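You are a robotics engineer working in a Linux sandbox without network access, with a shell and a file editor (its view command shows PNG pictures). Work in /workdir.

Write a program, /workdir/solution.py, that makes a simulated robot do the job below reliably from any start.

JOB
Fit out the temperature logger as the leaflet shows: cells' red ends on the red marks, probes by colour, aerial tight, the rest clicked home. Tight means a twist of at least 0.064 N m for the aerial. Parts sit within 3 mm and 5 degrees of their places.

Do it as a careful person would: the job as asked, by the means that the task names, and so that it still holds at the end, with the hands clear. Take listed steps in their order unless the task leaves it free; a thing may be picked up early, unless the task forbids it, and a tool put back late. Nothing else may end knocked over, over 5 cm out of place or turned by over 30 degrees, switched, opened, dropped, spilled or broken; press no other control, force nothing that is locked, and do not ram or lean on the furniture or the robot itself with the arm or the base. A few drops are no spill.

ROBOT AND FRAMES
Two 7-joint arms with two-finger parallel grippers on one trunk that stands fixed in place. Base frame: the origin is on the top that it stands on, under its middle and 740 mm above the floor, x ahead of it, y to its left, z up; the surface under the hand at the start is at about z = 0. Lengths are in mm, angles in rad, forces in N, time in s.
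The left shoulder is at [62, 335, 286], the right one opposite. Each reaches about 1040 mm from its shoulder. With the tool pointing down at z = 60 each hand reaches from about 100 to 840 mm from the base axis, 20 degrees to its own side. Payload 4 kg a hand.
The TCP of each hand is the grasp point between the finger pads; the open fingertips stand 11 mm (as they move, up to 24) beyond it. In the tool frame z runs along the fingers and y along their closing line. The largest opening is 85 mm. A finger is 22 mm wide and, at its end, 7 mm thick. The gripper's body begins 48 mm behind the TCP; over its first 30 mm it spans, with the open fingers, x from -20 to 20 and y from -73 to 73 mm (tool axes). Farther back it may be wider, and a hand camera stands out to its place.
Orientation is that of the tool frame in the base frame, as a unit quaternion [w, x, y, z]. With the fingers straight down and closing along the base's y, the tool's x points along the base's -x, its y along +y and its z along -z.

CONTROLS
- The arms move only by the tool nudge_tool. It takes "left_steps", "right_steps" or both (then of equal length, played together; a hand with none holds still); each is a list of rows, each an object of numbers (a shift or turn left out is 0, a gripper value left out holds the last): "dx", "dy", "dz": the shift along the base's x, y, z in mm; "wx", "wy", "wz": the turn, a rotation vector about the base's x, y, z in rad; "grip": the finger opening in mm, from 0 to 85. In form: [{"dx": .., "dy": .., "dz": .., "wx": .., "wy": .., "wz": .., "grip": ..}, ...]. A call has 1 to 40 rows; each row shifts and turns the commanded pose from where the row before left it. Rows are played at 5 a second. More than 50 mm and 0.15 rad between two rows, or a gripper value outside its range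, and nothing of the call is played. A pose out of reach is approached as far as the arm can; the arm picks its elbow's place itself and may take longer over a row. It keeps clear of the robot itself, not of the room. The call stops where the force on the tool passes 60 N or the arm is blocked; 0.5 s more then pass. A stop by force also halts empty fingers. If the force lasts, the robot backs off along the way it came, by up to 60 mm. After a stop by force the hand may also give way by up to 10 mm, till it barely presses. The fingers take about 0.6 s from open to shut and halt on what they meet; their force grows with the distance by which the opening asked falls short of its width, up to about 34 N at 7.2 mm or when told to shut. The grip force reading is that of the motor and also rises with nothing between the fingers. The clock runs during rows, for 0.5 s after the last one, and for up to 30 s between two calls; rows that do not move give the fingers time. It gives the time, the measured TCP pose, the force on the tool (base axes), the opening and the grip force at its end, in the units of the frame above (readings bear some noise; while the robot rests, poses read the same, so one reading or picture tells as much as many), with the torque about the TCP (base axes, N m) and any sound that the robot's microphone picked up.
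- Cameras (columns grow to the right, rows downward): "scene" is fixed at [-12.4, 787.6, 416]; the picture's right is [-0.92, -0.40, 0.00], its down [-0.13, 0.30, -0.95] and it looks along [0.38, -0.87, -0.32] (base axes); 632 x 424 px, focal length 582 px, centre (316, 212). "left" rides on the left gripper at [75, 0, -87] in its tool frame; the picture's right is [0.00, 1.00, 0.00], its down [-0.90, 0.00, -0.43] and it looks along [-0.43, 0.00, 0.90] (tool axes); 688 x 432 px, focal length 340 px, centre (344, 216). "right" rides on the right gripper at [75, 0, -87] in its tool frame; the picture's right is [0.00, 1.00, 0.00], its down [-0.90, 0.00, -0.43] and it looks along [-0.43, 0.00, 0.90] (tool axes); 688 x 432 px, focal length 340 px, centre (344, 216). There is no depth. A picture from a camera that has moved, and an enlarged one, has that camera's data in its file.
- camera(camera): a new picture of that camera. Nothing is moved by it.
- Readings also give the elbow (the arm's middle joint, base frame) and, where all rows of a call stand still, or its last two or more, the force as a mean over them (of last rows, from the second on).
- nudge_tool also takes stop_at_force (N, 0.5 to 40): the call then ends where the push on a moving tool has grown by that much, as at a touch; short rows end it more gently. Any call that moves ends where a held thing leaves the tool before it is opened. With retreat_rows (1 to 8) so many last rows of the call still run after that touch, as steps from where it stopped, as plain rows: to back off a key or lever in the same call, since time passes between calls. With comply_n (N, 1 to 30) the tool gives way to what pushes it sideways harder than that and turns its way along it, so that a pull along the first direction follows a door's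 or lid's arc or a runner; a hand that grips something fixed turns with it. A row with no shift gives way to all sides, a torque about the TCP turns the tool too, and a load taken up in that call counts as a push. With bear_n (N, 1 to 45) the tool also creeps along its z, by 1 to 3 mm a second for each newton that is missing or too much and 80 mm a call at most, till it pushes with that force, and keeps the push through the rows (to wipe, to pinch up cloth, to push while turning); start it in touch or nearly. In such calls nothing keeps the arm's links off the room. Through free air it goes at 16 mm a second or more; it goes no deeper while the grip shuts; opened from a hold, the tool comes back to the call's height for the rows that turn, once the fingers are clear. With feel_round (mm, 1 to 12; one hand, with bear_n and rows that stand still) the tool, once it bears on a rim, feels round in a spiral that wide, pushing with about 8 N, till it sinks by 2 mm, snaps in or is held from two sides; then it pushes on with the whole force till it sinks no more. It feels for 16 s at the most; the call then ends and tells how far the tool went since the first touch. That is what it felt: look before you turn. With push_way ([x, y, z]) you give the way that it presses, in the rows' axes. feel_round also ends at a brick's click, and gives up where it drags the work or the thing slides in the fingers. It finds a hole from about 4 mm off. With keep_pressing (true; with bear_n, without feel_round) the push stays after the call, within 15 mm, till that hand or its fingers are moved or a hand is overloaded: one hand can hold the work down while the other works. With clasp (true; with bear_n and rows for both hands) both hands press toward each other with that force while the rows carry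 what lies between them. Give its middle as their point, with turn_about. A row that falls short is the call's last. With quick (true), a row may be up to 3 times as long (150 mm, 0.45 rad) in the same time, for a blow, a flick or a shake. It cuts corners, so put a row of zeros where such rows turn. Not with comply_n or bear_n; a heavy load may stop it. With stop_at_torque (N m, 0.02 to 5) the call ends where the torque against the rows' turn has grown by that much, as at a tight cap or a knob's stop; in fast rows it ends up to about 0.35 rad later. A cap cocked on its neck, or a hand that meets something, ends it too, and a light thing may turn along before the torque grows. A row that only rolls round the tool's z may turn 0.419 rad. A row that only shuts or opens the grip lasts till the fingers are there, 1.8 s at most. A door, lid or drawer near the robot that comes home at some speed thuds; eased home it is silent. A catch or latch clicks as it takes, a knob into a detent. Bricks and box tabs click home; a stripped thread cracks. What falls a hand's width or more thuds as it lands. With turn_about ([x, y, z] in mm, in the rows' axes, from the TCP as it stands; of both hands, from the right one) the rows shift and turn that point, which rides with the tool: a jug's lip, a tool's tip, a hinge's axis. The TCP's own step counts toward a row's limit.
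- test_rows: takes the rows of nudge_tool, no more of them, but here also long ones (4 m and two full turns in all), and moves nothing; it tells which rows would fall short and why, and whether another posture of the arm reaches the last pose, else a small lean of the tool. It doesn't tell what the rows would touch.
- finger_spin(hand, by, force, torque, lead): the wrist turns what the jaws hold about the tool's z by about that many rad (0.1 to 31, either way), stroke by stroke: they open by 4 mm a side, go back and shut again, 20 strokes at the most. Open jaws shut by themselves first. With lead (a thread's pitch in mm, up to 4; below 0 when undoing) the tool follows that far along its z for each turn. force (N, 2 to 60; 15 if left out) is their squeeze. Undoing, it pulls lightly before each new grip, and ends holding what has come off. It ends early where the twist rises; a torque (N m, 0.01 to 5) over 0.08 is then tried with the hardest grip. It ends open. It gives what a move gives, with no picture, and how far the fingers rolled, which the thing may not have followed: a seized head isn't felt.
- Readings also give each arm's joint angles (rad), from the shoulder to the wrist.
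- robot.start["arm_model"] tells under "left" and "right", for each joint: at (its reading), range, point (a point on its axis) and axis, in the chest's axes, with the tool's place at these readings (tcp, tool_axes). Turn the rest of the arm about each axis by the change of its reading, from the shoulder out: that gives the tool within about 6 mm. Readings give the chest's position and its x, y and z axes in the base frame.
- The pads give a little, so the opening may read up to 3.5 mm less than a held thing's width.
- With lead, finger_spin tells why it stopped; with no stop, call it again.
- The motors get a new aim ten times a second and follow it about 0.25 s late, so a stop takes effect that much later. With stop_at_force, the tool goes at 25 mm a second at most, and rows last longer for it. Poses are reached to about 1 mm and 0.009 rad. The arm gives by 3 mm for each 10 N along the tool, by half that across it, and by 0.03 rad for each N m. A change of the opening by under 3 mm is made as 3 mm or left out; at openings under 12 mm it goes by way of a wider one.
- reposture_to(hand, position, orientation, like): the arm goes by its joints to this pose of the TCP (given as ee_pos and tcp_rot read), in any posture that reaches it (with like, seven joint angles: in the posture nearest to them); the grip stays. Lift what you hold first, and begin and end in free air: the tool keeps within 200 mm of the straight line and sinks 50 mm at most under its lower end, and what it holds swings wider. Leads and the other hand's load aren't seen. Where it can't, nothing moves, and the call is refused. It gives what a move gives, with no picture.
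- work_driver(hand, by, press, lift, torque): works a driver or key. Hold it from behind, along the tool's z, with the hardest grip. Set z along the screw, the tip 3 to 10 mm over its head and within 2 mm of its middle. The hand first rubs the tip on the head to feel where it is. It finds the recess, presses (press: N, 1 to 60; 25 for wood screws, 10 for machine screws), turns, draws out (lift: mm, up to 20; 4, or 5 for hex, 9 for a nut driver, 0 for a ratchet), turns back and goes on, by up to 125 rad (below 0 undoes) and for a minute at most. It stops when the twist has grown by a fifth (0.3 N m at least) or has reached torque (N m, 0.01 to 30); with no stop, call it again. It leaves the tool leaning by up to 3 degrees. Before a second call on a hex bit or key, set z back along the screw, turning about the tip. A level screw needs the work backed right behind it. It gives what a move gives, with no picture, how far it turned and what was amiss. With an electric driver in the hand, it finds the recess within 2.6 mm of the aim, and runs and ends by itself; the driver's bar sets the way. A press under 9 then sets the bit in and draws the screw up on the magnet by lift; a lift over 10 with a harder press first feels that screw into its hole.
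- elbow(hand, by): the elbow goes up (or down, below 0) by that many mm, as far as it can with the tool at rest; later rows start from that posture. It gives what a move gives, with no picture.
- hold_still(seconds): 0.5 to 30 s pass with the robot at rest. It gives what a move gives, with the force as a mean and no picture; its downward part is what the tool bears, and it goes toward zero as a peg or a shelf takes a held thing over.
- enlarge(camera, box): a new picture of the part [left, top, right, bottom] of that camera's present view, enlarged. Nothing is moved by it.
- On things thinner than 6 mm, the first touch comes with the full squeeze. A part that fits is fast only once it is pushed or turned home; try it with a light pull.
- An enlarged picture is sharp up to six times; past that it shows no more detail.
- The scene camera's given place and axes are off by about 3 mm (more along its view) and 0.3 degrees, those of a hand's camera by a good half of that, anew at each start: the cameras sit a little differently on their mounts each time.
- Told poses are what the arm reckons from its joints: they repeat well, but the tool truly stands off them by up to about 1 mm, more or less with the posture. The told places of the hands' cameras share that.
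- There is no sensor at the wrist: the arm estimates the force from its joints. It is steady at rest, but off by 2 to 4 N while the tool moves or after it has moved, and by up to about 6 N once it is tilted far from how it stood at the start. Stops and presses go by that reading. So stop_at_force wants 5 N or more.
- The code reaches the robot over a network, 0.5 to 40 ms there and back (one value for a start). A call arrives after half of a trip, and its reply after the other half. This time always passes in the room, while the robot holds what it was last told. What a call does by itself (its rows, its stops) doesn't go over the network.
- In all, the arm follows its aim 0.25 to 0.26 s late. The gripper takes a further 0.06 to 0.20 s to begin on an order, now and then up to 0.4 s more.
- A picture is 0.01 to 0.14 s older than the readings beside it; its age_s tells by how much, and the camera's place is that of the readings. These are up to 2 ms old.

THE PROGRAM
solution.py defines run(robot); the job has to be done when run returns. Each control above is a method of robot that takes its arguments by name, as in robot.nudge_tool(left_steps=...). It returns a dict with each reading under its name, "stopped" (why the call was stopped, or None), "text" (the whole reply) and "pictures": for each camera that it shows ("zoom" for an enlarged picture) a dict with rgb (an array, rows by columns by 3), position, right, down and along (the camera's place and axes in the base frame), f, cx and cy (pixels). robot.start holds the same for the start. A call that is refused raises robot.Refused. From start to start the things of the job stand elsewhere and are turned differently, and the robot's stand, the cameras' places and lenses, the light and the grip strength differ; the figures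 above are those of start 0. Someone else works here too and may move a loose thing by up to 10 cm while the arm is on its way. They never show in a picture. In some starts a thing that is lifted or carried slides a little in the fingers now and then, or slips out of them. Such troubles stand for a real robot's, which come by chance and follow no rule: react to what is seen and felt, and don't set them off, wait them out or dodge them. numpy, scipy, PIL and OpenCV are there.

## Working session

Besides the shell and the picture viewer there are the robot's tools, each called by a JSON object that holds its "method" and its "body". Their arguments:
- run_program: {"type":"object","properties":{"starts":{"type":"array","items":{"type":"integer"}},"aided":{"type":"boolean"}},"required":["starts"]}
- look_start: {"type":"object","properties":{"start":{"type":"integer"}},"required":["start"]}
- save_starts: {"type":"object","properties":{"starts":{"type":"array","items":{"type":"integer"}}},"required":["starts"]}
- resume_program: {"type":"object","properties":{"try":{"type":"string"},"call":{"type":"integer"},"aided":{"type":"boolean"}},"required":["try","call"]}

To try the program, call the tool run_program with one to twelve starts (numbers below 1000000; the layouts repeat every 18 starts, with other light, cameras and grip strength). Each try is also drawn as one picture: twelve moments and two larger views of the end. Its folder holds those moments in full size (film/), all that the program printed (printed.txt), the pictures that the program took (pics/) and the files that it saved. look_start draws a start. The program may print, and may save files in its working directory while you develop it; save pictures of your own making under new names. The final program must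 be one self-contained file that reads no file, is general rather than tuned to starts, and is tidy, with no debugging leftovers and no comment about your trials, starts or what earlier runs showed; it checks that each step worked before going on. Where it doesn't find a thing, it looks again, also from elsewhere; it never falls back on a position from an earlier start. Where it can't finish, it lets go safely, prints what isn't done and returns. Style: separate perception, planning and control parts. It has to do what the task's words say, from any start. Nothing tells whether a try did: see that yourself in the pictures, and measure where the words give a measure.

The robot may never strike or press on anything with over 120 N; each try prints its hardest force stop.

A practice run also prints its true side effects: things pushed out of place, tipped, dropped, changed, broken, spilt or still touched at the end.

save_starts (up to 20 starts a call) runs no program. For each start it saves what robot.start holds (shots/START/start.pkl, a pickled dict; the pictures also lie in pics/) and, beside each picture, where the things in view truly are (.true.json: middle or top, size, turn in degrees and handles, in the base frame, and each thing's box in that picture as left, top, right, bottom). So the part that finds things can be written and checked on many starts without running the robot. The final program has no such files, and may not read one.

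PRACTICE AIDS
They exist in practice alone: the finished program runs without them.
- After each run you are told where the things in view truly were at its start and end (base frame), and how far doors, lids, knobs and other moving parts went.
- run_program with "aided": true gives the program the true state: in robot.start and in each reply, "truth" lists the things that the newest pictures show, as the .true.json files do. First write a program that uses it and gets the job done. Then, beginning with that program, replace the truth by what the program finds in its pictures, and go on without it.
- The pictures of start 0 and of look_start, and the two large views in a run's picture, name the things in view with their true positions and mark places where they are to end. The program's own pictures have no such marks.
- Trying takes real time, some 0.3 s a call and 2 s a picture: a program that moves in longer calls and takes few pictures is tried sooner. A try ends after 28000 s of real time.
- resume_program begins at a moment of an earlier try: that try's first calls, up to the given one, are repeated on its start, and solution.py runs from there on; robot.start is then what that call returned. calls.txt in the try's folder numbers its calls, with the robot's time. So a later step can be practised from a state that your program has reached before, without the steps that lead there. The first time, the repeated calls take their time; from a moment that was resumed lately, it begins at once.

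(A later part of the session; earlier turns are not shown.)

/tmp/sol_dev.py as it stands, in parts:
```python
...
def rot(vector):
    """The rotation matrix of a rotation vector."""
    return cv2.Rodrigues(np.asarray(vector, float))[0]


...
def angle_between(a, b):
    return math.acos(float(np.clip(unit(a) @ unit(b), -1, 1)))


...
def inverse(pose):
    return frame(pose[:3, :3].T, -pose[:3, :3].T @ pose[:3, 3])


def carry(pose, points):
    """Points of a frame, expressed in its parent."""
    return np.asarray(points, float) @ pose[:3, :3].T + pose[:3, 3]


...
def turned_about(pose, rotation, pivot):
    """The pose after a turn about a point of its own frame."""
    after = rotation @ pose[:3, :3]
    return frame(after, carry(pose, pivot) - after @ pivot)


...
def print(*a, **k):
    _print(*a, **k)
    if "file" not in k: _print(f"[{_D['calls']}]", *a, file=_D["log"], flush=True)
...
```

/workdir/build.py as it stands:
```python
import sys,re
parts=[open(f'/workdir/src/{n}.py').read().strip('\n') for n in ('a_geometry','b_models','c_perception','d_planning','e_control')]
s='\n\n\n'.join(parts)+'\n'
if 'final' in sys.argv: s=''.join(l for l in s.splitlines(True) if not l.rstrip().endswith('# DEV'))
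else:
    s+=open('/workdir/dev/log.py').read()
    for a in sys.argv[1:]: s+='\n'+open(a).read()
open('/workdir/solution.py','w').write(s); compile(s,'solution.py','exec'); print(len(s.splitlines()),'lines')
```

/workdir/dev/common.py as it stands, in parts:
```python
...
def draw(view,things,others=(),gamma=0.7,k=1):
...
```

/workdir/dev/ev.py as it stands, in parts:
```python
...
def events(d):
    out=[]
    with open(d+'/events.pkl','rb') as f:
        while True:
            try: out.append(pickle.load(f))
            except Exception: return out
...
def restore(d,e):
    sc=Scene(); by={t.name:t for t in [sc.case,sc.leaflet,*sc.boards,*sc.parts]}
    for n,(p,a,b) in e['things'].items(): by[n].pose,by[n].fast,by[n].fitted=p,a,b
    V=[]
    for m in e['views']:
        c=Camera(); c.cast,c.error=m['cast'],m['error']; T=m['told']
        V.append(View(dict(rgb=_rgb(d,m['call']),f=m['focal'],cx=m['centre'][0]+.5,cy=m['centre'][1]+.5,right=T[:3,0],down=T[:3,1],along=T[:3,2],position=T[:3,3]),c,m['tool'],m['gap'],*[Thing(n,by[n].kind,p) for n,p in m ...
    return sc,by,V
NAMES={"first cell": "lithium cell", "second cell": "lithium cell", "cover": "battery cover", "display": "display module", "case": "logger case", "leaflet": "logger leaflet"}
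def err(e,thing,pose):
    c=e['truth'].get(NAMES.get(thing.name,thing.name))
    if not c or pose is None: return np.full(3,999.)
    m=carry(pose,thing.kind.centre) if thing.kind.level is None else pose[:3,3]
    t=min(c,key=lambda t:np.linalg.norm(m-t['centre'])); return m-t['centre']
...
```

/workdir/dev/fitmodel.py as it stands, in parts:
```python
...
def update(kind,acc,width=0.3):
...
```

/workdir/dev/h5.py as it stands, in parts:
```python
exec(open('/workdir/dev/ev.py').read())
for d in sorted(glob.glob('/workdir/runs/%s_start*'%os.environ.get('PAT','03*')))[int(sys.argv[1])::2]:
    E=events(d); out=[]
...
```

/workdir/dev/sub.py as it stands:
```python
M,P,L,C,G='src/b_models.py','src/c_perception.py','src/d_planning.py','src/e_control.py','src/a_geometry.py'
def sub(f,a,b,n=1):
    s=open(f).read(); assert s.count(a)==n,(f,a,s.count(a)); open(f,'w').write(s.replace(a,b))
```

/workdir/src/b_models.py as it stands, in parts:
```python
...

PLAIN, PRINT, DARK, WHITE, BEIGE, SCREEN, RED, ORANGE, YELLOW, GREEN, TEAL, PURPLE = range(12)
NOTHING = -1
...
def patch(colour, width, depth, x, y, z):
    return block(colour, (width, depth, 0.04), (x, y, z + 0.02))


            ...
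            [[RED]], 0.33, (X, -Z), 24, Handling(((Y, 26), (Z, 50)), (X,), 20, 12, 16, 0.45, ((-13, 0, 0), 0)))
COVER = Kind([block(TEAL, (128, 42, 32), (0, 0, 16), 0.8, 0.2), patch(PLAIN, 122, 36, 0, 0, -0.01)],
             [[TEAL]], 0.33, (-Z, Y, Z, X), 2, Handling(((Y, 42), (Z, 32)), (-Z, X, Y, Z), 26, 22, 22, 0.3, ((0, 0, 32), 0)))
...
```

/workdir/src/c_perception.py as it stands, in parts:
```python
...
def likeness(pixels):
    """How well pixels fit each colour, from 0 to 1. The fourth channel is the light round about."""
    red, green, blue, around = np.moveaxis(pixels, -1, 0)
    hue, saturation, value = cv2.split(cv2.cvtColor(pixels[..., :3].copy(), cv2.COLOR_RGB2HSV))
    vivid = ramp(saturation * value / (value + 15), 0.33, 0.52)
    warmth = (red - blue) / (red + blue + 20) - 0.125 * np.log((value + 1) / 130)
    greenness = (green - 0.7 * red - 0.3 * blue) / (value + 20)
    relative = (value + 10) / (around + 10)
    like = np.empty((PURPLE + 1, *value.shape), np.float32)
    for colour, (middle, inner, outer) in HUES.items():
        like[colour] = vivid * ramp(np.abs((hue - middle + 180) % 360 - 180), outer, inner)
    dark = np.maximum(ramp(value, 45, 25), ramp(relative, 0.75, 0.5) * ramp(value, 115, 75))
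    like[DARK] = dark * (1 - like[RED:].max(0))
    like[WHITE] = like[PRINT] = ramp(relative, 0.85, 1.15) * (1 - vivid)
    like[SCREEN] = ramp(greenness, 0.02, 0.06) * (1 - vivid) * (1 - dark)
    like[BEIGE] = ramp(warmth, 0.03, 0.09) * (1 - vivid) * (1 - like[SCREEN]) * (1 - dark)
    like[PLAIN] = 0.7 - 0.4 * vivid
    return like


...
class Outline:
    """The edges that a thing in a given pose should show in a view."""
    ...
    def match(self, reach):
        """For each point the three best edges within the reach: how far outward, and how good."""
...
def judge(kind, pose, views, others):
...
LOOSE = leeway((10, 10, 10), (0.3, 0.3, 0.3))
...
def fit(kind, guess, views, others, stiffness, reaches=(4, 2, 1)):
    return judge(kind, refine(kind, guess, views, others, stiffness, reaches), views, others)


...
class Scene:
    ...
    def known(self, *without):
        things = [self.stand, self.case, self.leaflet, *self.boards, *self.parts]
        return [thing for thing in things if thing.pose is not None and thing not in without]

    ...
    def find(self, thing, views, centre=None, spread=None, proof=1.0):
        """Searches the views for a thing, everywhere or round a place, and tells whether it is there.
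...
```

```bash
cd /workdir && python build.py; bash dev/sum.sh 033; grep -n -E "battery board" runs/033_start131/log.txt | cut -c1-150 | head -12;  sed -n '/DROP cover/,$p' runs/033_start132/log.txt | cut -c1-220 | head -80
```

```text
2377 lines
130 92:miss find display 0.27; 135:Setback: the first cell slipped out of the fingers.; 160:no way right False; 162:no way right False; 164:no way right False; 164:Setback: the right arm has no way to its goal.; 181:no way right False; 183:no way right False; 185:no way right False; 185:Setback: the right arm has no way to its goal.; 242:Setback: the first cell slipped out of the fingers.; 325:Setback: the second cell slipped out of the fingers.; 343:NOMOVE; 343:shove; 417:Setback: the cover slipped out of the fingers.; 435:NOMOVE; 435:shove; 460:miss find cover 0.22; 469:miss find cover 0.23; 509:cover(5,0) touch26.7; 511:felt[4.1, -1.1, 26.5] clicks0; 513:cover(5,0) noclick26.3; 515:felt[7.4, -2.4, 26.2] clicks0; 531:cover(5,0) touch26.7; 533:felt[3.7, -0.9, 26.6] clicks0; 535:cover(5,0) noclick26.6; 537:felt[7.5, -1.4, 26.8] clicks0; 552:cover(5,0) touch26.6; 554:felt[3.6, -0.5, 26.6] clicks0; 556:cover(5,0) noclick26.6; 558:felt[6.8, -1.2, 26.6] clicks0; 573:cover(5,0) touch26.8; 575:felt[4.0, -0.0, 26.8] clicks0; 577:cover(5,0) noclick26.8; 579:felt[7.2, -0.0, 27.0] clicks0; 580:Setback: the cover could not be brought into its seat.; 621:cover(11,11) touch25.3; 623:felt[-1.7, -3.2, 25.2] clicks0; 625:cover(11,11) noclick25.2; 627:felt[-3.9, -5.3, 25.1] clicks0; 643:cover(11,11) touch25.2; 645:felt[-0.8, -2.6, 25.4] clicks0; 647:cover(11,11) noclick25.4; 649:felt[-1.6, -5.2, 25.1] clicks0; 664:cover(11,11) touch25.6; 666:felt[-1.3, -2.2, 25.4] clicks0; 668:cover(11,11) noclick25.3; 670:felt[-3.1, -5.4, 25.6] clicks0; 685:cover(11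,11) touch25.2; 687:felt[-1.5, -2.6, 25.0] clicks0; 689:cover(11,11) noclick25.0; 691:felt[-3.0, -5.3, 25.2] clicks0; 692:Setback: the cover could not be brought into its seat.; 737:cover(11,11) touch24.9; 739:felt[-2.4, -2.9, 24.5] clicks0; 741:cover(11,11) noclick24.6; 743:felt[-5.2, -4.9, 24.9] clicks0; 758:cover(11,11) touch24.6; 760:felt[-1.2, -3.3, 24.4] clicks0; 762:cover(11,11) noclick24.3; 764:felt[-2.4, -6.4, 24.4] clicks0; 779:cover(11,11) touch24.4; 781:felt[-1.0, -2.6, 24.0] clicks0; 783:cover(11,11) noclick24.0; 785:felt[-2.5, -6.0, 24.1] clicks0; 801:cover(11,11) touch23.8; 803:felt[-0.6, -3.1, 24.3] clicks0; 805:cover(11,11) noclick24.2; 807:felt[-2.1, -5.6, 24.1] clicks0; 808:Setback: the cover could not be brought into its seat.; 848:cover(11,11) touch24.9; 850:felt[-1.4, -3.6, 24.9] clicks0; 852:cover(11,11) noclick24.9; 854:felt[-3.4, -5.7, 24.9] clicks0; 868:cover(11,11) touch25.1; 870:felt[-1.0, -3.2, 24.8] clicks0; 872:cover(11,11) noclick24.9; 874:felt[-2.0, -6.7, 25.0] clicks0; 888:cover(11,11) touch25.0; 890:felt[-1.0, -3.1, 25.0] clicks0; 892:cover(11,11) noclick25.0; 894:felt[-1.8, -6.3, 25.1] clicks0; 905:cover(11,11) touch25.2; 907:felt[-0.1, -3.0, 25.1] clicks0; 909:cover(11,11) noclick25.0; 911:felt[-1.0, -5.7, 24.8] clicks0; 912:Setback: the cover could not be brought into its seat.; 1013:cover(0,0) SLID; 1099:felt[0.9, -1.4, 3.0] clicks1; 1146:memory stick(45,45) cost3.41; 1173:memory stick(45,45) touch8.9; 1175:felt[-0.5, 0.0, 0.2] clicks1; 1186:misfit memory stick 0.81 0.37 0.05 True ; 1212:Setback: the aerial slipped out of the fingers.; 1230:aerial(58,45) cost3.06; -15.36@0.07; T3.16@0.07; T0.04@0.10; 1335:purple probe(0,0) SLID; 1434:yellow probe(0,0) touch10.0; 1436:felt[0.1, -2.1, 1.4] clicks1; 1470:Setback: the red probe slipped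 out of the fingers.
131 124:Setback: the first cell slipped out of the fingers.; 245:Setback: the cover slipped out of the fingers.; 266:NOMOVE; 266:shove; 320:miss track cover 0.08; 320:Setback: the cover is no longer where it was.; 337:miss track cover 0.10; 337:Setback: the cover is no longer where it was.; 350:miss track cover 0.07; 435:Setback: the display slipped out of the fingers.; 453:NOMOVE; 453:shove; 490:display(29,0) SLID; 557:memory stick(56,34) cost3.35; -17.10@0.07; T1.24@0.07; T0.02@0.10; 675:purple probe(0,0) touch10.3; 677:felt[0.2, -0.2, 0.9] clicks1; 711:Setback: the green probe slipped out of the fingers.; 729:NOMOVE; 729:shove; 860:Setback: the red probe slipped out of the fingers.; 906:red probe(56,34) cost3.11
132 155:Setback: the second cell slipped out of the fingers.; 240:Setback: the cover slipped out of the fingers.; 258:NOMOVE; 258:shove; 375:no way right False; 439:no way right False; 499:no way right False; 562:no way right False; 591:Not fitted: cover, display, memory stick, aerial, purple probe, green 
133 154:Setback: the second cell slipped out of the fingers.; 166:miss find second cell 0.03; 175:miss find second cell 0.10; 269:Setback: the cover slipped out of the fingers.; 288:NOMOVE; 288:shove; 448:memory stick(57,34) cost3.33; 472:memory stick(57,34) touch9.9; 474:felt[-0.2, 0.5, -0.0] clicks1; 485:misfit memory stick 0.26 0.14 0.06 True ; -17.98@0.07; T0.54@0.07; T0.04@0.10; 557:reply nudge_tool thud None {} ; 560:Setback: the purple probe slipped out of the fingers.; 686:Setback: the yellow probe slipped out of the fingers.; 756:yellow probe(56,34) touch13.1; 758:felt[-1.0, 0.2, -1.8] clicks1; 808:red probe(0,0) touch12.7; 810:felt[0.0, 0.3, 0.8] clicks1
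18:[63 92s] find battery board [313.7 326.2   4.7] tilt0 0.48 True <6v> ERR[-0.3 -0.8] #14
45:[134 204s] track battery board [314.7 326.6   5. ] tilt0 0.45 True <2v> ERR[ 0.7 -0.4] #32
98:[288 417s] track battery board [312.6 329.9   4.5] tilt0 0.51 True <2v> ERR[-1.4  2.9] #54
[236 357s] DROP cover across 21 28 [458.4 417.4 119.1] [-140.  -343.8    0.5] 
[238 363s] LIES cover [([402.0, 156.0, 52.0], 180)] [318.2, 73.8, 119.6] [319.2, -521.0, 380.6] 
[240 367s] LIES cover [([402.0, 156.0, 52.0], 180)] [318.2, 73.8, 119.6] [319.2, -521.0, 380.6] 
[240] Setback: the cover slipped out of the fingers.
[249 375s] track memory stick [ 257.2 -107.2    5.8] tilt90 0.59 True <3v> ERR[-1.8 -1.2 -0.2] #45
[249 375s] track green probe [ 416.6 -110.9   55.7] tilt0 0.58 True <3v> ERR[-1.4 -0.9  0.7] #46
[249 375s] track display [ 352.8 -110.6   20.8] tilt29 0.44 True <2v> ERR[-2.2 -1.6 -1.2] #47
[249 375s] find cover [401.2 155.   52.3] tilt180 0.51 True <3v> ERR[-0.8 -1.   0.3] #48
[258 385s] track case [364.3  87.2  27.2] tilt0 0.55 True <3v> ERR[ 0.2 -0.2] #49
[258 385s] find cover [400.9 154.9  52.5] tilt180 0.44 True <3v> ERR[-1.1 -1.1  0.5] #50
[258 385s] misfit cover 117.14 1.37 3.14 False 
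[258 385s] move cover None 
[258 385s] shove cover left [433.6  83.3  62.9]r[151.3 -97.6   0. ] [-16.5  36.4   0. ] 
[279 419s] track case [364.2  87.4  27.3] tilt0 0.58 True <3v> ERR[ 0.1 -0. ] #51
[279 419s] find cover [385.6 188.9  52. ] tilt180 0.46 True <3v> ERR[-1.4 -0.1  0. ] #52
[279 419s] misfit cover 134.72 0.78 3.14 False 
[279 419s] move cover right w42 cost 2.13 (0.26,0.58) lean 34,56 gaps 54,54 to [ 240. -324.   64.] 
[281 451s] parked left 0.06 [62.1, 339.0, 707.0] [-0.7, 0.017, -0.058, 1.606, -0.005, 1.515, -0.932] 
[285 460s] track cover [386.6 189.4  52.1] tilt180 0.48 True <1v> ERR[-0.4  0.4  0.1] #53
[291 468s] pick at cover [-0.1 -0.3 -0.3]r[-0.1  0.1  0.2] [0.7, -1.4, 0.1] 
[292 469s] gripped 41.60 42 
[309 498s] find cover [ 240.3 -339.5   64.1] tilt90 0.40 True <3v> ERR[0.3 0.5 0.1] #54
[309 498s] misfit cover 419.31 12.80 1.60 False 
[309 498s] move cover right w42 cost 1.60 (0.58,0.26) lean 56,34 gaps 54,54 to [200.   0.   0.] 
[313 511s] track cover [ 239.2 -342.1   64.1] tilt90 0.75 True <1v> ERR[-0.8 -2.1  0.1] #55
[324 529s] pick at cover [ 0.   0.1 -0.3]r[-0.  -0.3  0.2] [-1.0, 0.5, 2.1] 
[325 531s] gripped 41.60 42 
[342 552s] find cover [198.7   0.5  16.6] tilt180 0.44 True <3v> ERR[-41.3 340.5 -47.4] #56
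[342 552s] track memory stick [ 258.9 -106.7    5.1] tilt90 0.67 True <3v> ERR[-0.1 -0.7 -0.9] #57
[342 552s] misfit cover 138.97 -34.64 3.14 False 
[342 552s] move cover right w42 cost 1.61 (0.26,0.58) lean 34,56 gaps 54,54 to [188.7  11.3  64. ] 
[346 578s] track cover [198.5   0.2  16.6] tilt180 0.48 True <1v> ERR[-41.5 340.2 -47.4] #58
[356 590s] pick at cover [-0.3 -0.1  0.4]r[ 0.1  0.2 -0.2] [1.5, 0.2, -0.8] 
[357 592s] gripped 41.60 42 
[375 614s] find cover [200.1  -0.4  64. ] tilt90 0.70 True <3v> ERR[0.1 0.6 0. ] #59
[375 614s] track memory stick [ 258.8 -106.     6.7] tilt88 0.68 True <2v> ERR[-0.2  0.   0.7] #60
[375 614s] misfit cover 138.28 12.79 1.63 False 
[375 614s] move cover right w42 cost 1.61 (0.58,0.26) lean 56,34 gaps 54,54 to [200.   0.   0.] 
[375 614s] no way right False [100.3 101.1 154.3]r[ 48.7 116.  -26. ] [0.346, 0.482, -0.88, 1.676, 0.398, 1.178, 0.764] 
[375] [375 614s] no way right False [100.3 101.1 154.3]r[ 48.7 116.  -26. ] [0.346, 0.482, -0.88, 1.676, 0.398, 1.178, 0.764] 
[377 632s] reposture right 0.36 0.11 [0.127, 0.086, -0.11, 1.536, 0.009, 1.518, -1.806] 
[381 642s] track cover [200.   -1.2  64. ] tilt90 0.74 True <1v> ERR[-0.  -0.2  0. ] #61
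[387 654s] pick at cover [-0.6  0.6 -0.6]r[-0.1 -0.1  0.2] [-2.0, 1.6, 2.5] 
[388 656s] gripped 41.60 42 
[406 677s] find cover [198.5   0.7  16.6] tilt180 0.45 True <3v> ERR[-0.5  0.7  0.6] #62
[406 677s] track memory stick [ 259.  -106.5    5.2] tilt90 0.66 True <3v> ERR[ 0.  -0.5 -0.8] #63
[406 677s] misfit cover 139.03 -34.62 3.14 False 
[406 677s] move cover right w42 cost 1.61 (0.26,0.58) lean 34,56 gaps 54,54 to [188.7  11.3  64. ] 
[410 698s] track cover [198.4   0.4  16.6] tilt180 0.48 True <1v> ERR[-0.6  0.4  0.6] #64
[421 712s] pick at cover [-0.1  0.5  0.1]r[-0.1 -0.1 -0.2] [0.2, -0.5, -1.5] 
[422 713s] gripped 41.60 42 
[439 734s] find cover [199.5   0.3  64. ] tilt90 0.69 True <3v> ERR[-0.5  0.3  0. ] #65
[439 734s] track memory stick [ 259.  -106.4    6. ] tilt88 0.64 True <2v> ERR[-0.  -0.4 -0. ] #66
[439 734s] misfit cover 138.40 12.76 1.63 False 
[439 734s] move cover right w42 cost 1.61 (0.58,0.26) lean 56,34 gaps 54,54 to [200.   0.   0.] 
[439 734s] no way right False [ 99.9 102.  154.3]r[ 48.8 116.  -26.1] [0.869, 0.344, -0.099, 1.693, 0.04, 1.11, 1.114] 
[439] [439 734s] no way right False [ 99.9 102.  154.3]r[ 48.8 116.  -26.1] [0.869, 0.344, -0.099, 1.693, 0.04, 1.11, 1.114] 
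[441 752s] reposture right 0.54 0.10 [0.326, 0.08, 0.113, 1.539, -0.012, 1.518, -1.784] 
[445 762s] track cover [199.8  -0.4  64. ] tilt90 0.74 True <1v> ERR[-0.2 -0.4 -0. ] #67
[451 775s] pick at cover [-0.   0.5  0.5]r[ 0.2  0.1 -0.3] [-1.9, 1.2, 1.5] 
[452 776s] gripped 41.60 42 
[470 797s] find cover [199.5   0.   16.7] tilt180 0.44 True <3v> ERR[-0.5  0.   0.7] #68
[470 797s] track memory stick [ 258.8 -106.2    5.4] tilt90 0.64 True <3v> ERR[-0.2 -0.2 -0.6] #69
[470 797s] misfit cover 138.50 -34.52 3.14 False 
[470 797s] move cover right w42 cost 1.61 (0.26,0.58) lean 34,56 gaps 54,54 to [188.7  11.3  64. ] 
[474 820s] track cover [199.5  -0.2  16.7] tilt180 0.47 True <1v> ERR[-0.5 -0.2  0.7] #70
[481 828s] pick at cover [ 0.  -0.1  0.3]r[0.1 0.1 0.1] [1.0, 1.4, -0.9] 
[482 830s] gripped 41.60 42 
[499 851s] find cover [200.4  -0.6  64. ] tilt90 0.69 True <3v> ERR[-0.6  0.4 -0. ] #71
[499 851s] track memory stick [ 259.1 -106.5    5.7] tilt89 0.63 True <2v> ERR[ 0.1 -0.5 -0.3] #72
[499 851s] misfit cover 138.08 12.70 1.63 False 
[499 851s] move cover right w42 cost 1.61 (0.58,0.26) lean 56,34 gaps 54,54 to [200.   0.   0.] 
[499 851s] no way right False [100.1 100.4 154.2]r[ 48.3 116.1 -25.8] [0.855, 0.342, -0.113, 1.695, 0.04, 1.108, 1.121] 
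[499] [499 851s] no way right False [100.1 100.4 154.2]r[ 48.3 116.1 -25.8] [0.855, 0.342, -0.113, 1.695, 0.04, 1.108, 1.121] 
[501 873s] reposture right 0.37 0.11 [0.335, 0.08, 0.124, 1.539, -0.012, 1.52, -1.78] 
[505 883s] track cover [200.9  -1.2  63.9] tilt90 0.77 True <1v> ERR[-0.1 -0.2 -0.1] #73
[512 897s] pick at cover [ 1.1  0.4 -0. ]r[-0.1  0.1 -0. ] [-2.0, 2.9, 0.9] 
[513 898s] gripped 41.60 42 
[534 923s] find cover [199.1  -0.3  16.7] tilt180 0.44 True <3v> ERR[-0.9  0.7  0.7] #74
[534 923s] track memory stick [ 259.  -106.4    5.1] tilt91 0.63 True <3v> ERR[-0.  -0.4 -0.9] #75
```

View /workdir/runs/033_start132/film.png

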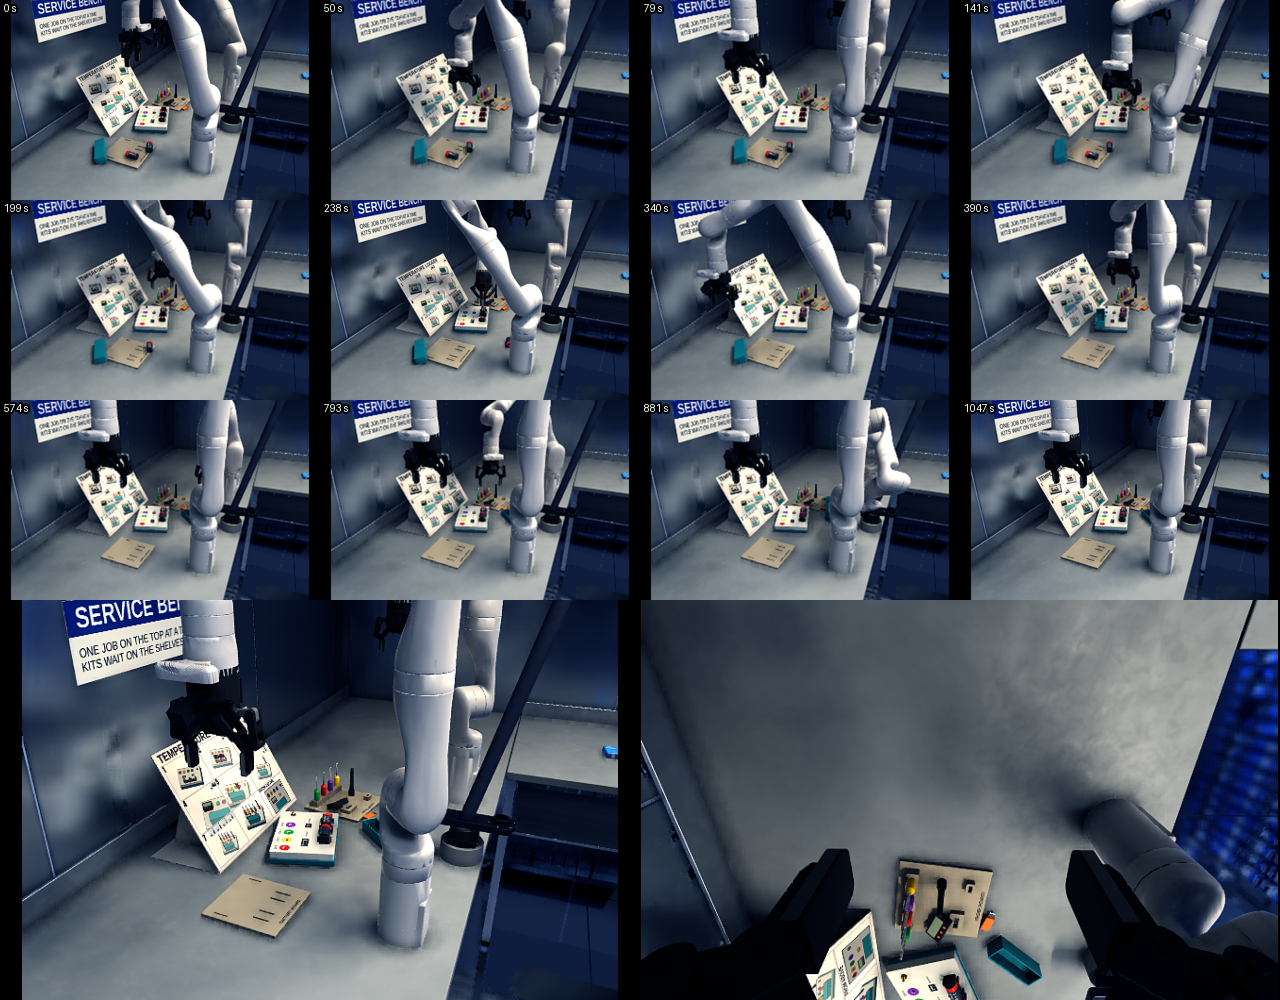

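```bash
cd /workdir && sed -n '/DROP cover/,$p' runs/033_start130/log.txt | grep -E "cover|Setback" | grep -v "in hand" | cut -c1-200 | head -70
```

```text
[413 624s] DROP cover across 13 22 [418.5 301.1 119.8] [-136.8 -262.7   -0.5] 
[415 629s] LIES cover [([272.0, 176.0, 22.0], 174)] [282.8, 39.0, 118.5] [319.3, -518.7, 378.9] 
[417 634s] LIES cover [([272.0, 176.0, 22.0], 174)] [282.8, 39.0, 118.5] [319.3, -518.7, 378.9] 
[417] Setback: the cover slipped out of the fingers.
[426 642s] find cover [271.4 175.3  22.3] tilt6 0.73 True <3v> ERR[-0.6 -0.7  0.3] #77
[435 650s] find cover [270.6 175.9  22.9] tilt175 0.49 True <3v> ERR[-1.4 -0.1  0.9] #78
[435 650s] misfit cover 137.94 -28.42 3.08 False 
[435 650s] move cover None 
[435 650s] shove cover right [195.6 109.7  27.8]r[ 75.  163.6   0. ] [30.3 26.1  0. ] 
[460 696s] find cover [269.4 146.   72.1] tilt67 0.22 False <3v> ERR[37.4 10.  56.1] #79
[469 704s] find cover [252.1 155.7  25.4] tilt102 0.23 False <3v> ERR[20.1 19.7  9.4] #80
[478 714s] find cover [267.4 136.2  66.6] tilt62 0.29 True <3v> ERR[35.4  0.2 50.6] #82
[487 722s] find cover [229.9 137.   15.6] tilt5 0.58 True <3v> ERR[-2.1  1.  -0.4] #83
[487 722s] misfit cover 111.34 -35.71 0.18 False 
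[487 722s] move cover left w42 cost 0.64 (0.02,0.15) lean 5,0 gaps 54,54 to [281.7  38.4  35.3] 
[490 729s] track cover [229.1 135.9  15.6] tilt5 0.66 True <1v> ERR[-2.9 -0.1 -0.4] #84
[493 735s] pick at cover [ 0.5 -0.2  0.1]r[-0.3 -0.3 -0.5] [0.6, -0.8, -0.7] 
[580] Setback: the cover could not be brought into its seat.
[597 975s] find cover [232.2 136.9  14.6] tilt0 0.52 True <3v> ERR[-0.8 -0.1 -1.4] #93
[597 975s] misfit cover 110.24 -36.62 0.16 False 
[597 975s] move cover left w42 cost 0.86 (0.05,0.32) lean 11,11 gaps 54,54 to [281.8  38.5  35.3] 
[600 980s] track cover [231.2 136.9  14.7] tilt0 0.60 True <1v> ERR[-1.8 -0.1 -1.3] #94
[605 987s] pick at cover [ 0.2 -0.8 -0.1]r[-0.1  0.   0.1] [1.5, -1.4, 0.9] 
[692] Setback: the cover could not be brought into its seat.
[709 1228s] find cover [232.7 137.1  14.3] tilt0 0.55 True <3v> ERR[-49.3  98.1 -80.7] #103
[709 1228s] misfit cover 110.43 -37.11 0.16 False 
[709 1228s] move cover left w42 cost 0.88 (0.07,0.32) lean 11,11 gaps 54,54 to [281.9  38.2  35.4] 
[712 1232s] track cover [230.9 136.7  14.3] tilt0 0.56 True <1v> ERR[-51.1  97.7 -80.7] #104
[721 1244s] pick at cover [ 0.4  0.1 -0.1]r[-0.1 -0.1  0.1] [1.4, -2.0, 0.6] 
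[808] Setback: the cover could not be brought into its seat.
[824 1483s] find cover [232.9 136.   14.4] tilt0 0.53 True <3v> ERR[-1.1  0.  -1.6] #113
[824 1483s] misfit cover 109.34 -37.19 0.16 False 
[824 1483s] move cover left w42 cost 0.87 (0.06,0.32) lean 11,11 gaps 54,54 to [281.9  38.3  35.5] 
[828 1492s] track cover [232.6 136.7  14.4] tilt0 0.65 True <1v> ERR[-1.4  0.7 -1.6] #114
[832 1499s] pick at cover [-0.1  0.2  0.2]r[-0.3 -0.4  0.1] [2.8, -1.1, 1.7] 
[912] Setback: the cover could not be brought into its seat.
[930 1734s] find cover [232.8 136.2  15.9] tilt180 0.45 True <3v> ERR[-1.2  0.2 -0.1] #123
[930 1734s] misfit cover 109.33 -35.29 3.14 False 
[930 1734s] move cover left w42 cost 1.63 (0.26,0.58) lean 34,56 gaps 54,54 to [216. 140.  64.] 
[934 1757s] track cover [232.9 135.9  15.9] tilt180 0.47 True <1v> ERR[-1.1 -0.1 -0.1] #124
[940 1765s] pick at cover [ 0.5 -0.3 -0.1]r[ 0.5 -0.  -0.1] [0.2, -1.1, 1.3] 
[958 1789s] find cover [200.4 140.3  62.7] tilt90 0.54 True <3v> ERR[-1.6  0.3 -1.3] #125
[958 1789s] misfit cover 130.33 11.52 1.64 False 
[958 1789s] move cover right w42 cost 1.98 (0.58,0.26) lean 56,34 gaps 54,54 to [ 340. -460.    0.] 
[966 1817s] track cover [201.1 140.   62.7] tilt90 0.72 True <1v> ERR[-0.9  0.  -1.3] #126
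[972 1829s] pick at cover [-0.4 -0.3  0. ]r[-0.1  0.1  0.3] [2.4, 2.7, 1.8] 
[993 1861s] find cover [ 340.6 -459.6   15.3] tilt0 0.54 True <3v> ERR[-0.4  1.4 -0.7] #127
[993 1861s] misfit cover 501.59 -35.94 0.50 False 
[993 1861s] move cover right w42 cost 0.71 (0.00,0.15) lean 0,0 gaps 54,54 to [281.8  38.5  35.2] 
[997 1871s] track cover [ 341.9 -459.7   15.2] tilt0 0.47 True <1v> ERR[ 0.9  1.3 -0.8] #128
[1004 1881s] pick at cover [ 0.1 -0.2  0.4]r[-0.1 -0.1 -0. ] [2.6, -0.3, 1.2] 
[1036 1926s] track cover [281.7  39.   51.4] tilt0 0.77 True <3v> ERR[-1.3  1.  -0.6] #132
[1036 1926s] misfit cover 0.06 0.28 0.00 True 
[1212] Setback: the aerial slipped out of the fingers.
[1470] Setback: the red probe slipped out of the fingers.
[1538 2731s] track cover [280.8  39.   51.5] tilt0 0.60 True <3v> ERR[-2.2  1.  -0.5] #202
[1538 2731s] inspected cover 0.26 -0.19 0.01 True 
```

View /workdir/runs/033_start132/o059_find_cover.jpg

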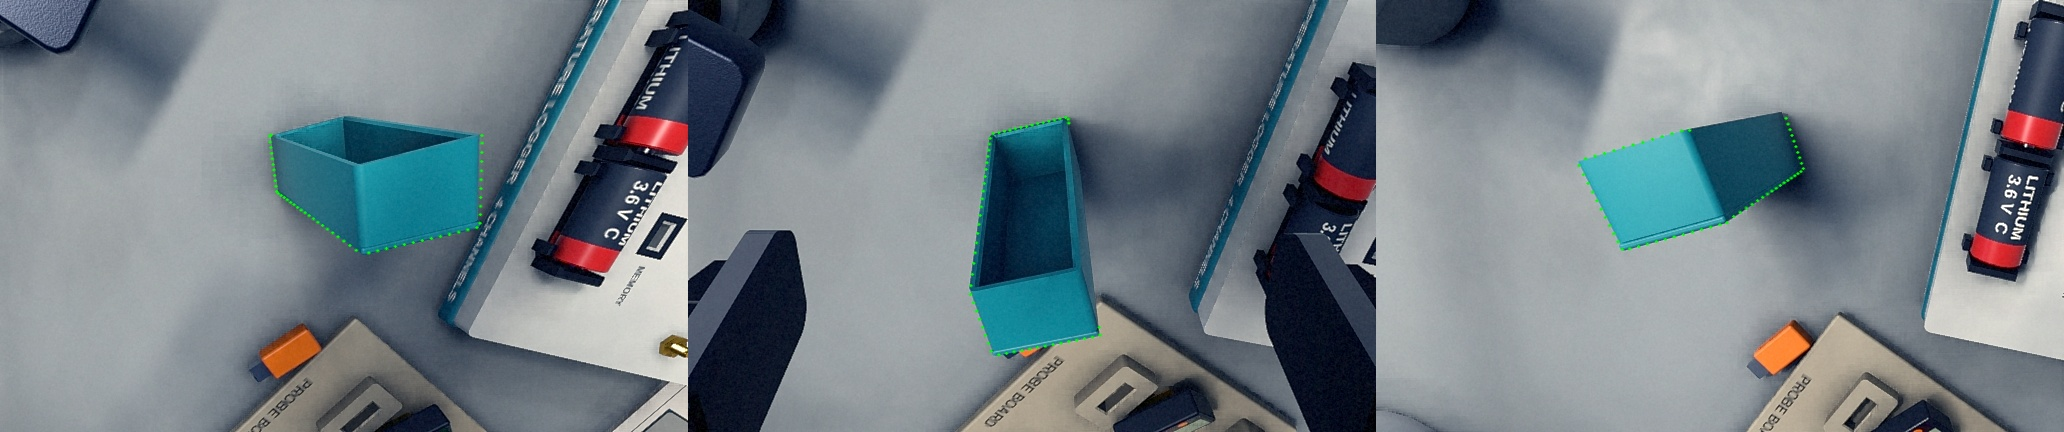

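```bash
cd /workdir && cat > dev/c1.py <<'E'
exec(open('/workdir/dev/ev.py').read())
# replays every search for the cover: tilt found against true tilt, and the worth of the flipped pose
ds=[d for p in os.environ.get('PAT','033').split() for d in sorted(glob.glob('/workdir/runs/%s_start*'%p)) if os.path.exists(d+'/events.pkl')]
for d in ds[int(sys.argv[1])::2]:
    out=[]
    for e in events(d):
        if e['what']!='find' or e['name']!='cover': continue
        sc,by,V=restore(d,e); th=by['cover']; res={}
        def note(tag,thing,pose,support,found,views): res.update(pose=pose,support=support)
        sc.find(th,V,*e['k']['a'],**e['k']['kw'])
        if res['pose'] is None: out.append(f"{e['n']}:None"); continue
        p=res['pose']; o=sc.known(th); a=judge(COVER,p,V,o); b=fit(COVER,turned_about(p,rot(p[:3,0]*math.pi),COVER.centre),V,o,LOOSE,(2,1))
        t=e['truth'].get('battery cover',[{}])[0].get('tilt'); tilt=round(math.degrees(angle_between(Z,p[:3,2])))
        bad='' if t is None or abs(t-tilt)<12 else ' WRONG'
        out.append(f"{e['n']}: {tilt}/{t} e{np.abs(err(e,th,p)).max():.0f} s{a.support:.2f} m{a.merit:.0f}|{b.merit:.0f}{bad}"+(f" z{p[:2,2].round(1)}" if 60<tilt<120 else ''))
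    print(d[-12:],' ; '.join(out),flush=True)
E
cat > dev/two.sh <<'E'
#!/bin/bash
python $1 0 > /tmp/a0 2>&1 & python $1 1 > /tmp/a1 2>&1; wait; cat /tmp/a0 /tmp/a1 | sort
E
chmod +x dev/two.sh; time PAT="033 032 031" dev/two.sh dev/c1.py
```

```text
031_start119 7: 0/0 e1 s0.75 m627|449 ; 43: 0/0 e0 s0.67 m413|236
031_start120 7: 0/0 e1 s0.75 m493|362 ; 38: 0/0 e1 s0.57 m340|173
031_start121 7: 0/0 e1 s0.75 m675|483 ; 36: 0/0 e1 s0.73 m523|330
031_start122 7: 14/15 e2 s0.73 m708|548 ; 39: 15/15 e2 s0.72 m482|272
031_start123 7: 0/4 e1 s0.70 m628|469 ; 94: 0/0 e1 s0.56 m273|75
031_start124 7: 0/4 e1 s0.73 m429|334 ; 54: 5/4 e1 s0.64 m396|219
032_start123 7: 2/4 e1 s0.75 m708|467 ; 42: 4/4 e1 s0.68 m473|263
032_start125 7: 0/4 e2 s0.71 m406|304 ; 62: 4/4 e2 s0.65 m436|260
032_start126 7: 0/4 e2 s0.69 m581|444 ; 39: 3/4 e1 s0.70 m470|314
032_start127 7: 4/4 e2 s0.77 m436|277 ; 38: 3/4 e1 s0.67 m460|244
032_start128 7: 8/10 e1 s0.73 m392|206 ; 38: 10/10 e1 s0.78 m537|298
032_start129 7: 0/0 e1 s0.75 m687|430 ; 59: 0/0 e1 s0.64 m414|280
033_start130 7: 0/4 e1 s0.78 m662|456 ; 72: 4/4 e1 s0.61 m399|126 ; 77: 6/174 e1 s0.73 m159|136 WRONG ; 78: 175/174 e1 s0.49 m547|517 ; 79: 67/180 e56 s0.22 m12|-17 WRONG z[-0.6  0.7] ; 80: 102/180 e20 s0.23 m36|-48 WRONG z[ 0.6 -0.8] ; 82: 62/180 e51 s0.29 m40|-0 WRONG z[-0.6  0.7] ; 83: 5/180 e2 s0.58 m374|383 WRONG ; 93: 0/180 e1 s0.52 m308|323 WRONG ; 103: 0/180 e98 s0.55 m338|363 WRONG ; 113: 0/180 e2 s0.53 m318|353 WRONG ; 123: 180/180 e1 s0.45 m452|429 ; 125: 90/90 e2 s0.54 m378|327 z[-1.  0.] ; 127: 0/0 e1 s0.54 m310|187
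033_start131 7: 0/4 e2 s0.71 m566|373 ; 46: 5/4 e1 s0.65 m406|269 ; 51: 90/90 e1 s0.52 m229|243 z[1.  0.1] ; 52: 90/90 e1 s0.41 m244|228 z[1.  0.1] ; 53: 90/90 e1 s0.51 m321|271 z[1.  0.1] ; 56: 90/90 e1 s0.52 m286|266 z[-0.7 -0.7] ; 58: 90/90 e1 s0.47 m189|134 z[0.7 0.7] ; 60: 90/90 e1 s0.51 m237|133 z[0.7 0.7] ; 62: 0/0 e1 s0.46 m243|62
033_start132 7: 14/15 e1 s0.67 m407|315 ; 42: 15/15 e1 s0.63 m413|184 ; 48: 180/180 e1 s0.51 m326|304 ; 50: 180/180 e1 s0.44 m433|459 ; 52: 180/180 e1 s0.46 m452|400 ; 54: 90/90 e1 s0.40 m177|224 z[0. 1.] ; 56: 180/90 e340 s0.44 m440|413 WRONG ; 59: 90/90 e1 s0.70 m374|332 z[-0.7  0.7] ; 62: 180/180 e1 s0.45 m452|422 ; 65: 90/90 e1 s0.69 m365|321 z[-0.7  0.7] ; 68: 180/180 e1 s0.44 m436|404 ; 71: 90/90 e1 s0.69 m373|303 z[-0.7  0.7] ; 74: 180/180 e1 s0.44 m445|406 ; 77: 90/90 e0 s0.68 m364|297 z[-0.7  0.7]
033_start133 7: 15/15 e1 s0.74 m660|593 ; 53: 14/15 e1 s0.76 m544|331 ; 56: 90/0 e21 s0.51 m171|86 WRONG z[-0.9 -0.3] ; 57: 0/0 e1 s0.79 m584|362 ; 59: 11/12 e2 s0.77 m529|354
real	1m17.793s
user	2m7.132s
sys	0m0.959s
```

```bash
cd /workdir && python - <<'E'
exec(open('dev/sub.py').read())
sub(M,'PLAIN, PRINT, DARK, WHITE, BEIGE, SCREEN, RED, ORANGE, YELLOW, GREEN, TEAL, PURPLE = range(12)','PLAIN, PRINT, DARK, WHITE, BEIGE, SCREEN, HOLLOW, RED, ORANGE, YELLOW, GREEN, TEAL, PURPLE = range(13)')
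sub(M,'patch(PLAIN, 122, 36, 0, 0, -0.01)','patch(HOLLOW, 122, 36, 0, 0, -0.01)')
sub(P,'''    like[PLAIN] = 0.7''','''    like[HOLLOW] = np.maximum(like[TEAL], like[DARK])
    like[PLAIN] = 0.7''')
E
cat > dev/c2.py <<'E'
exec(open('/workdir/dev/ev.py').read())
for d,n in (('033_start132',59),('033_start132',62),('033_start130',93),('033_start130',123)):
    d='/workdir/runs/'+d; e=[e for e in events(d) if e['n']==n][0]
    sc,by,V=restore(d,e); th=by['cover']; sc.find(th,V,*e['k']['a'],**e['k']['kw']); p=th.pose
    ims=[]
    for v in V:
        o=Outline(COVER,p,v,sc.known(th)); off,q=o.match(2.5); h=o.inside==HOLLOW
        if h.any():
            loc=carry(inverse(p),o.points[h]); b=q[h].argmax(1); of=off[h][np.arange(h.sum()),b]; qq=q[h].max(1)
            for name,m in (('y+',loc[:,1]>17.9),('y-',loc[:,1]<-17.9),('x+',loc[:,0]>60.9),('x-',loc[:,0]<-60.9)):
                if m.any(): print(n,name,m.sum(),np.median(of[m]).round(2),np.median(qq[m]).round(2),end=' | ')
            print()
        ims.append(draw(v,[th],sc.known(th)))
    cv2.imwrite(f'view/c2_{n}.jpg',np.hstack(ims)[...,::-1])
E
python dev/c2.py;  PAT="033 032 031" dev/two.sh dev/c1.py
```

```text
59 y+ 10 0.13 0.82 | 59 y- 20 -1.24 0.81 | 59 x+ 11 0.3 0.75 | 59 x- 12 0.21 0.77 | 
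59 y+ 26 -0.84 0.82 | 59 y- 24 -0.24 0.62 | 59 x+ 12 0.62 0.85 | 59 x- 12 -1.6 0.79 | 
62 y+ 38 0.87 0.76 | 62 y- 40 -1.13 0.88 | 62 x+ 9 -0.74 0.86 | 62 x- 12 -1.06 0.82 | 
62 y+ 30 -0.35 0.73 | 62 y- 38 -0.55 0.83 | 62 x+ 11 0.6 0.85 | 62 x- 12 -1.45 0.87 | 
62 y+ 40 -0.86 0.83 | 62 y- 40 0.69 0.83 | 62 x+ 8 -0.49 0.88 | 62 x- 12 -1.19 0.82 | 
93 y+ 26 -1.0 0.82 | 93 y- 30 0.94 0.46 | 93 x+ 12 -0.3 0.04 | 
93 y+ 39 0.26 0.83 | 93 y- 33 -0.35 0.84 | 93 x+ 12 -0.65 0.58 | 93 x- 12 -1.82 0.01 | 
93 y+ 26 2.33 0.78 | 93 y- 33 -0.7 0.65 | 93 x+ 11 1.31 0.18 | 
123 y+ 41 1.62 0.83 | 123 y- 40 1.99 0.89 | 123 x+ 9 1.21 0.85 | 123 x- 11 -0.93 0.87 | 
123 y+ 30 0.06 0.87 | 123 y- 37 -0.93 0.75 | 123 x+ 12 0.64 0.84 | 123 x- 12 -1.16 0.85 | 
123 y+ 39 0.56 0.83 | 123 y- 40 -0.78 0.86 | 123 x+ 8 0.03 0.88 | 123 x- 12 -1.17 0.81 | 
031_start119 7: 0/0 e1 s0.75 m627|547 ; 43: 0/0 e0 s0.67 m413|267
031_start120 7: 0/0 e1 s0.75 m493|414 ; 38: 0/0 e1 s0.57 m340|208
031_start121 7: 0/0 e1 s0.75 m675|576 ; 36: 0/0 e1 s0.73 m523|466
031_start122 7: 167/15 e2 s0.53 m788|704 WRONG ; 39: 15/15 e2 s0.72 m482|321
031_start123 7: 0/4 e1 s0.70 m628|581 ; 94: 0/0 e1 s0.56 m273|215
031_start124 7: 0/4 e1 s0.73 m429|383 ; 54: 5/4 e1 s0.64 m396|234
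032_start123 7: 2/4 e1 s0.75 m710|589 ; 42: 4/4 e1 s0.68 m473|367
032_start125 7: 180/4 e2 s0.49 m422|425 WRONG ; 62: 4/4 e2 s0.65 m436|205
032_start126 7: 180/4 e2 s0.47 m588|636 WRONG ; 39: 180/4 e1 s0.43 m417|470 WRONG
032_start127 7: 180/4 e1 s0.46 m384|410 WRONG ; 38: 3/4 e1 s0.67 m460|275
032_start128 7: 8/10 e1 s0.74 m403|299 ; 38: 10/10 e1 s0.78 m537|448
032_start129 7: 0/0 e1 s0.75 m687|522 ; 59: 177/0 e2 s0.43 m410|418 WRONG
033_start130 7: 180/4 e1 s0.47 m565|677 WRONG ; 72: 4/4 e1 s0.61 m399|166 ; 77: 175/174 e1 s0.75 m346|149 ; 78: 175/174 e2 s0.66 m860|517 ; 79: 180/180 e18 s0.31 m217|46 ; 80: 180/180 e27 s0.25 m98|8 ; 82: 180/180 e16 s0.31 m179|30 ; 83: 180/180 e2 s0.58 m718|352 ; 93: 180/180 e23 s0.43 m341|184 ; 103: 180/180 e119 s0.42 m329|189 ; 113: 180/180 e24 s0.43 m341|196 ; 123: 180/180 e1 s0.61 m750|429 ; 125: 90/90 e2 s0.65 m491|327 z[-1.  0.] ; 127: 0/0 e1 s0.54 m310|281
033_start131 7: 0/4 e2 s0.71 m566|449 ; 46: 5/4 e1 s0.65 m406|232 ; 51: 90/90 e1 s0.66 m331|238 z[1.  0.1] ; 52: 96/90 e1 s0.43 m338|344 z[-1.  -0.1] ; 53: 90/90 e1 s0.56 m373|292 z[1.  0.1] ; 56: 90/90 e1 s0.53 m369|290 z[0.7 0.8] ; 58: 90/90 e1 s0.33 m133|186 z[-0.7 -0.7] ; 60: 90/90 e1 s0.51 m237|145 z[0.7 0.7] ; 62: 0/0 e1 s0.46 m243|157
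033_start132 7: 168/15 e1 s0.49 m439|404 WRONG ; 42: 15/15 e1 s0.63 m413|297 ; 48: 180/180 e1 s0.67 m494|306 ; 50: 180/180 e1 s0.64 m800|459 ; 52: 180/180 e1 s0.61 m670|386 ; 54: 90/90 e1 s0.54 m300|193 z[-0. -1.] ; 56: 180/90 e340 s0.62 m773|413 WRONG ; 59: 90/90 e0 s0.64 m485|374 z[ 0.7 -0.7] ; 62: 180/180 e1 s0.63 m788|422 ; 65: 90/90 e1 s0.63 m464|375 z[ 0.7 -0.7] ; 68: 180/180 e1 s0.62 m767|404 ; 71: 90/90 e1 s0.62 m457|373 z[ 0.7 -0.7] ; 74: 180/180 e1 s0.62 m773|406 ; 77: 90/90 e1 s0.63 m464|365 z[ 0.7 -0.7]
033_start133 7: 168/15 e1 s0.55 m804|656 WRONG ; 53: 14/15 e1 s0.76 m542|380 ; 56: 174/0 e3 s0.62 m384|306 WRONG ; 57: 177/0 e2 s0.46 m505|587 WRONG ; 59: 171/12 e2 s0.46 m472|530 WRONG
```

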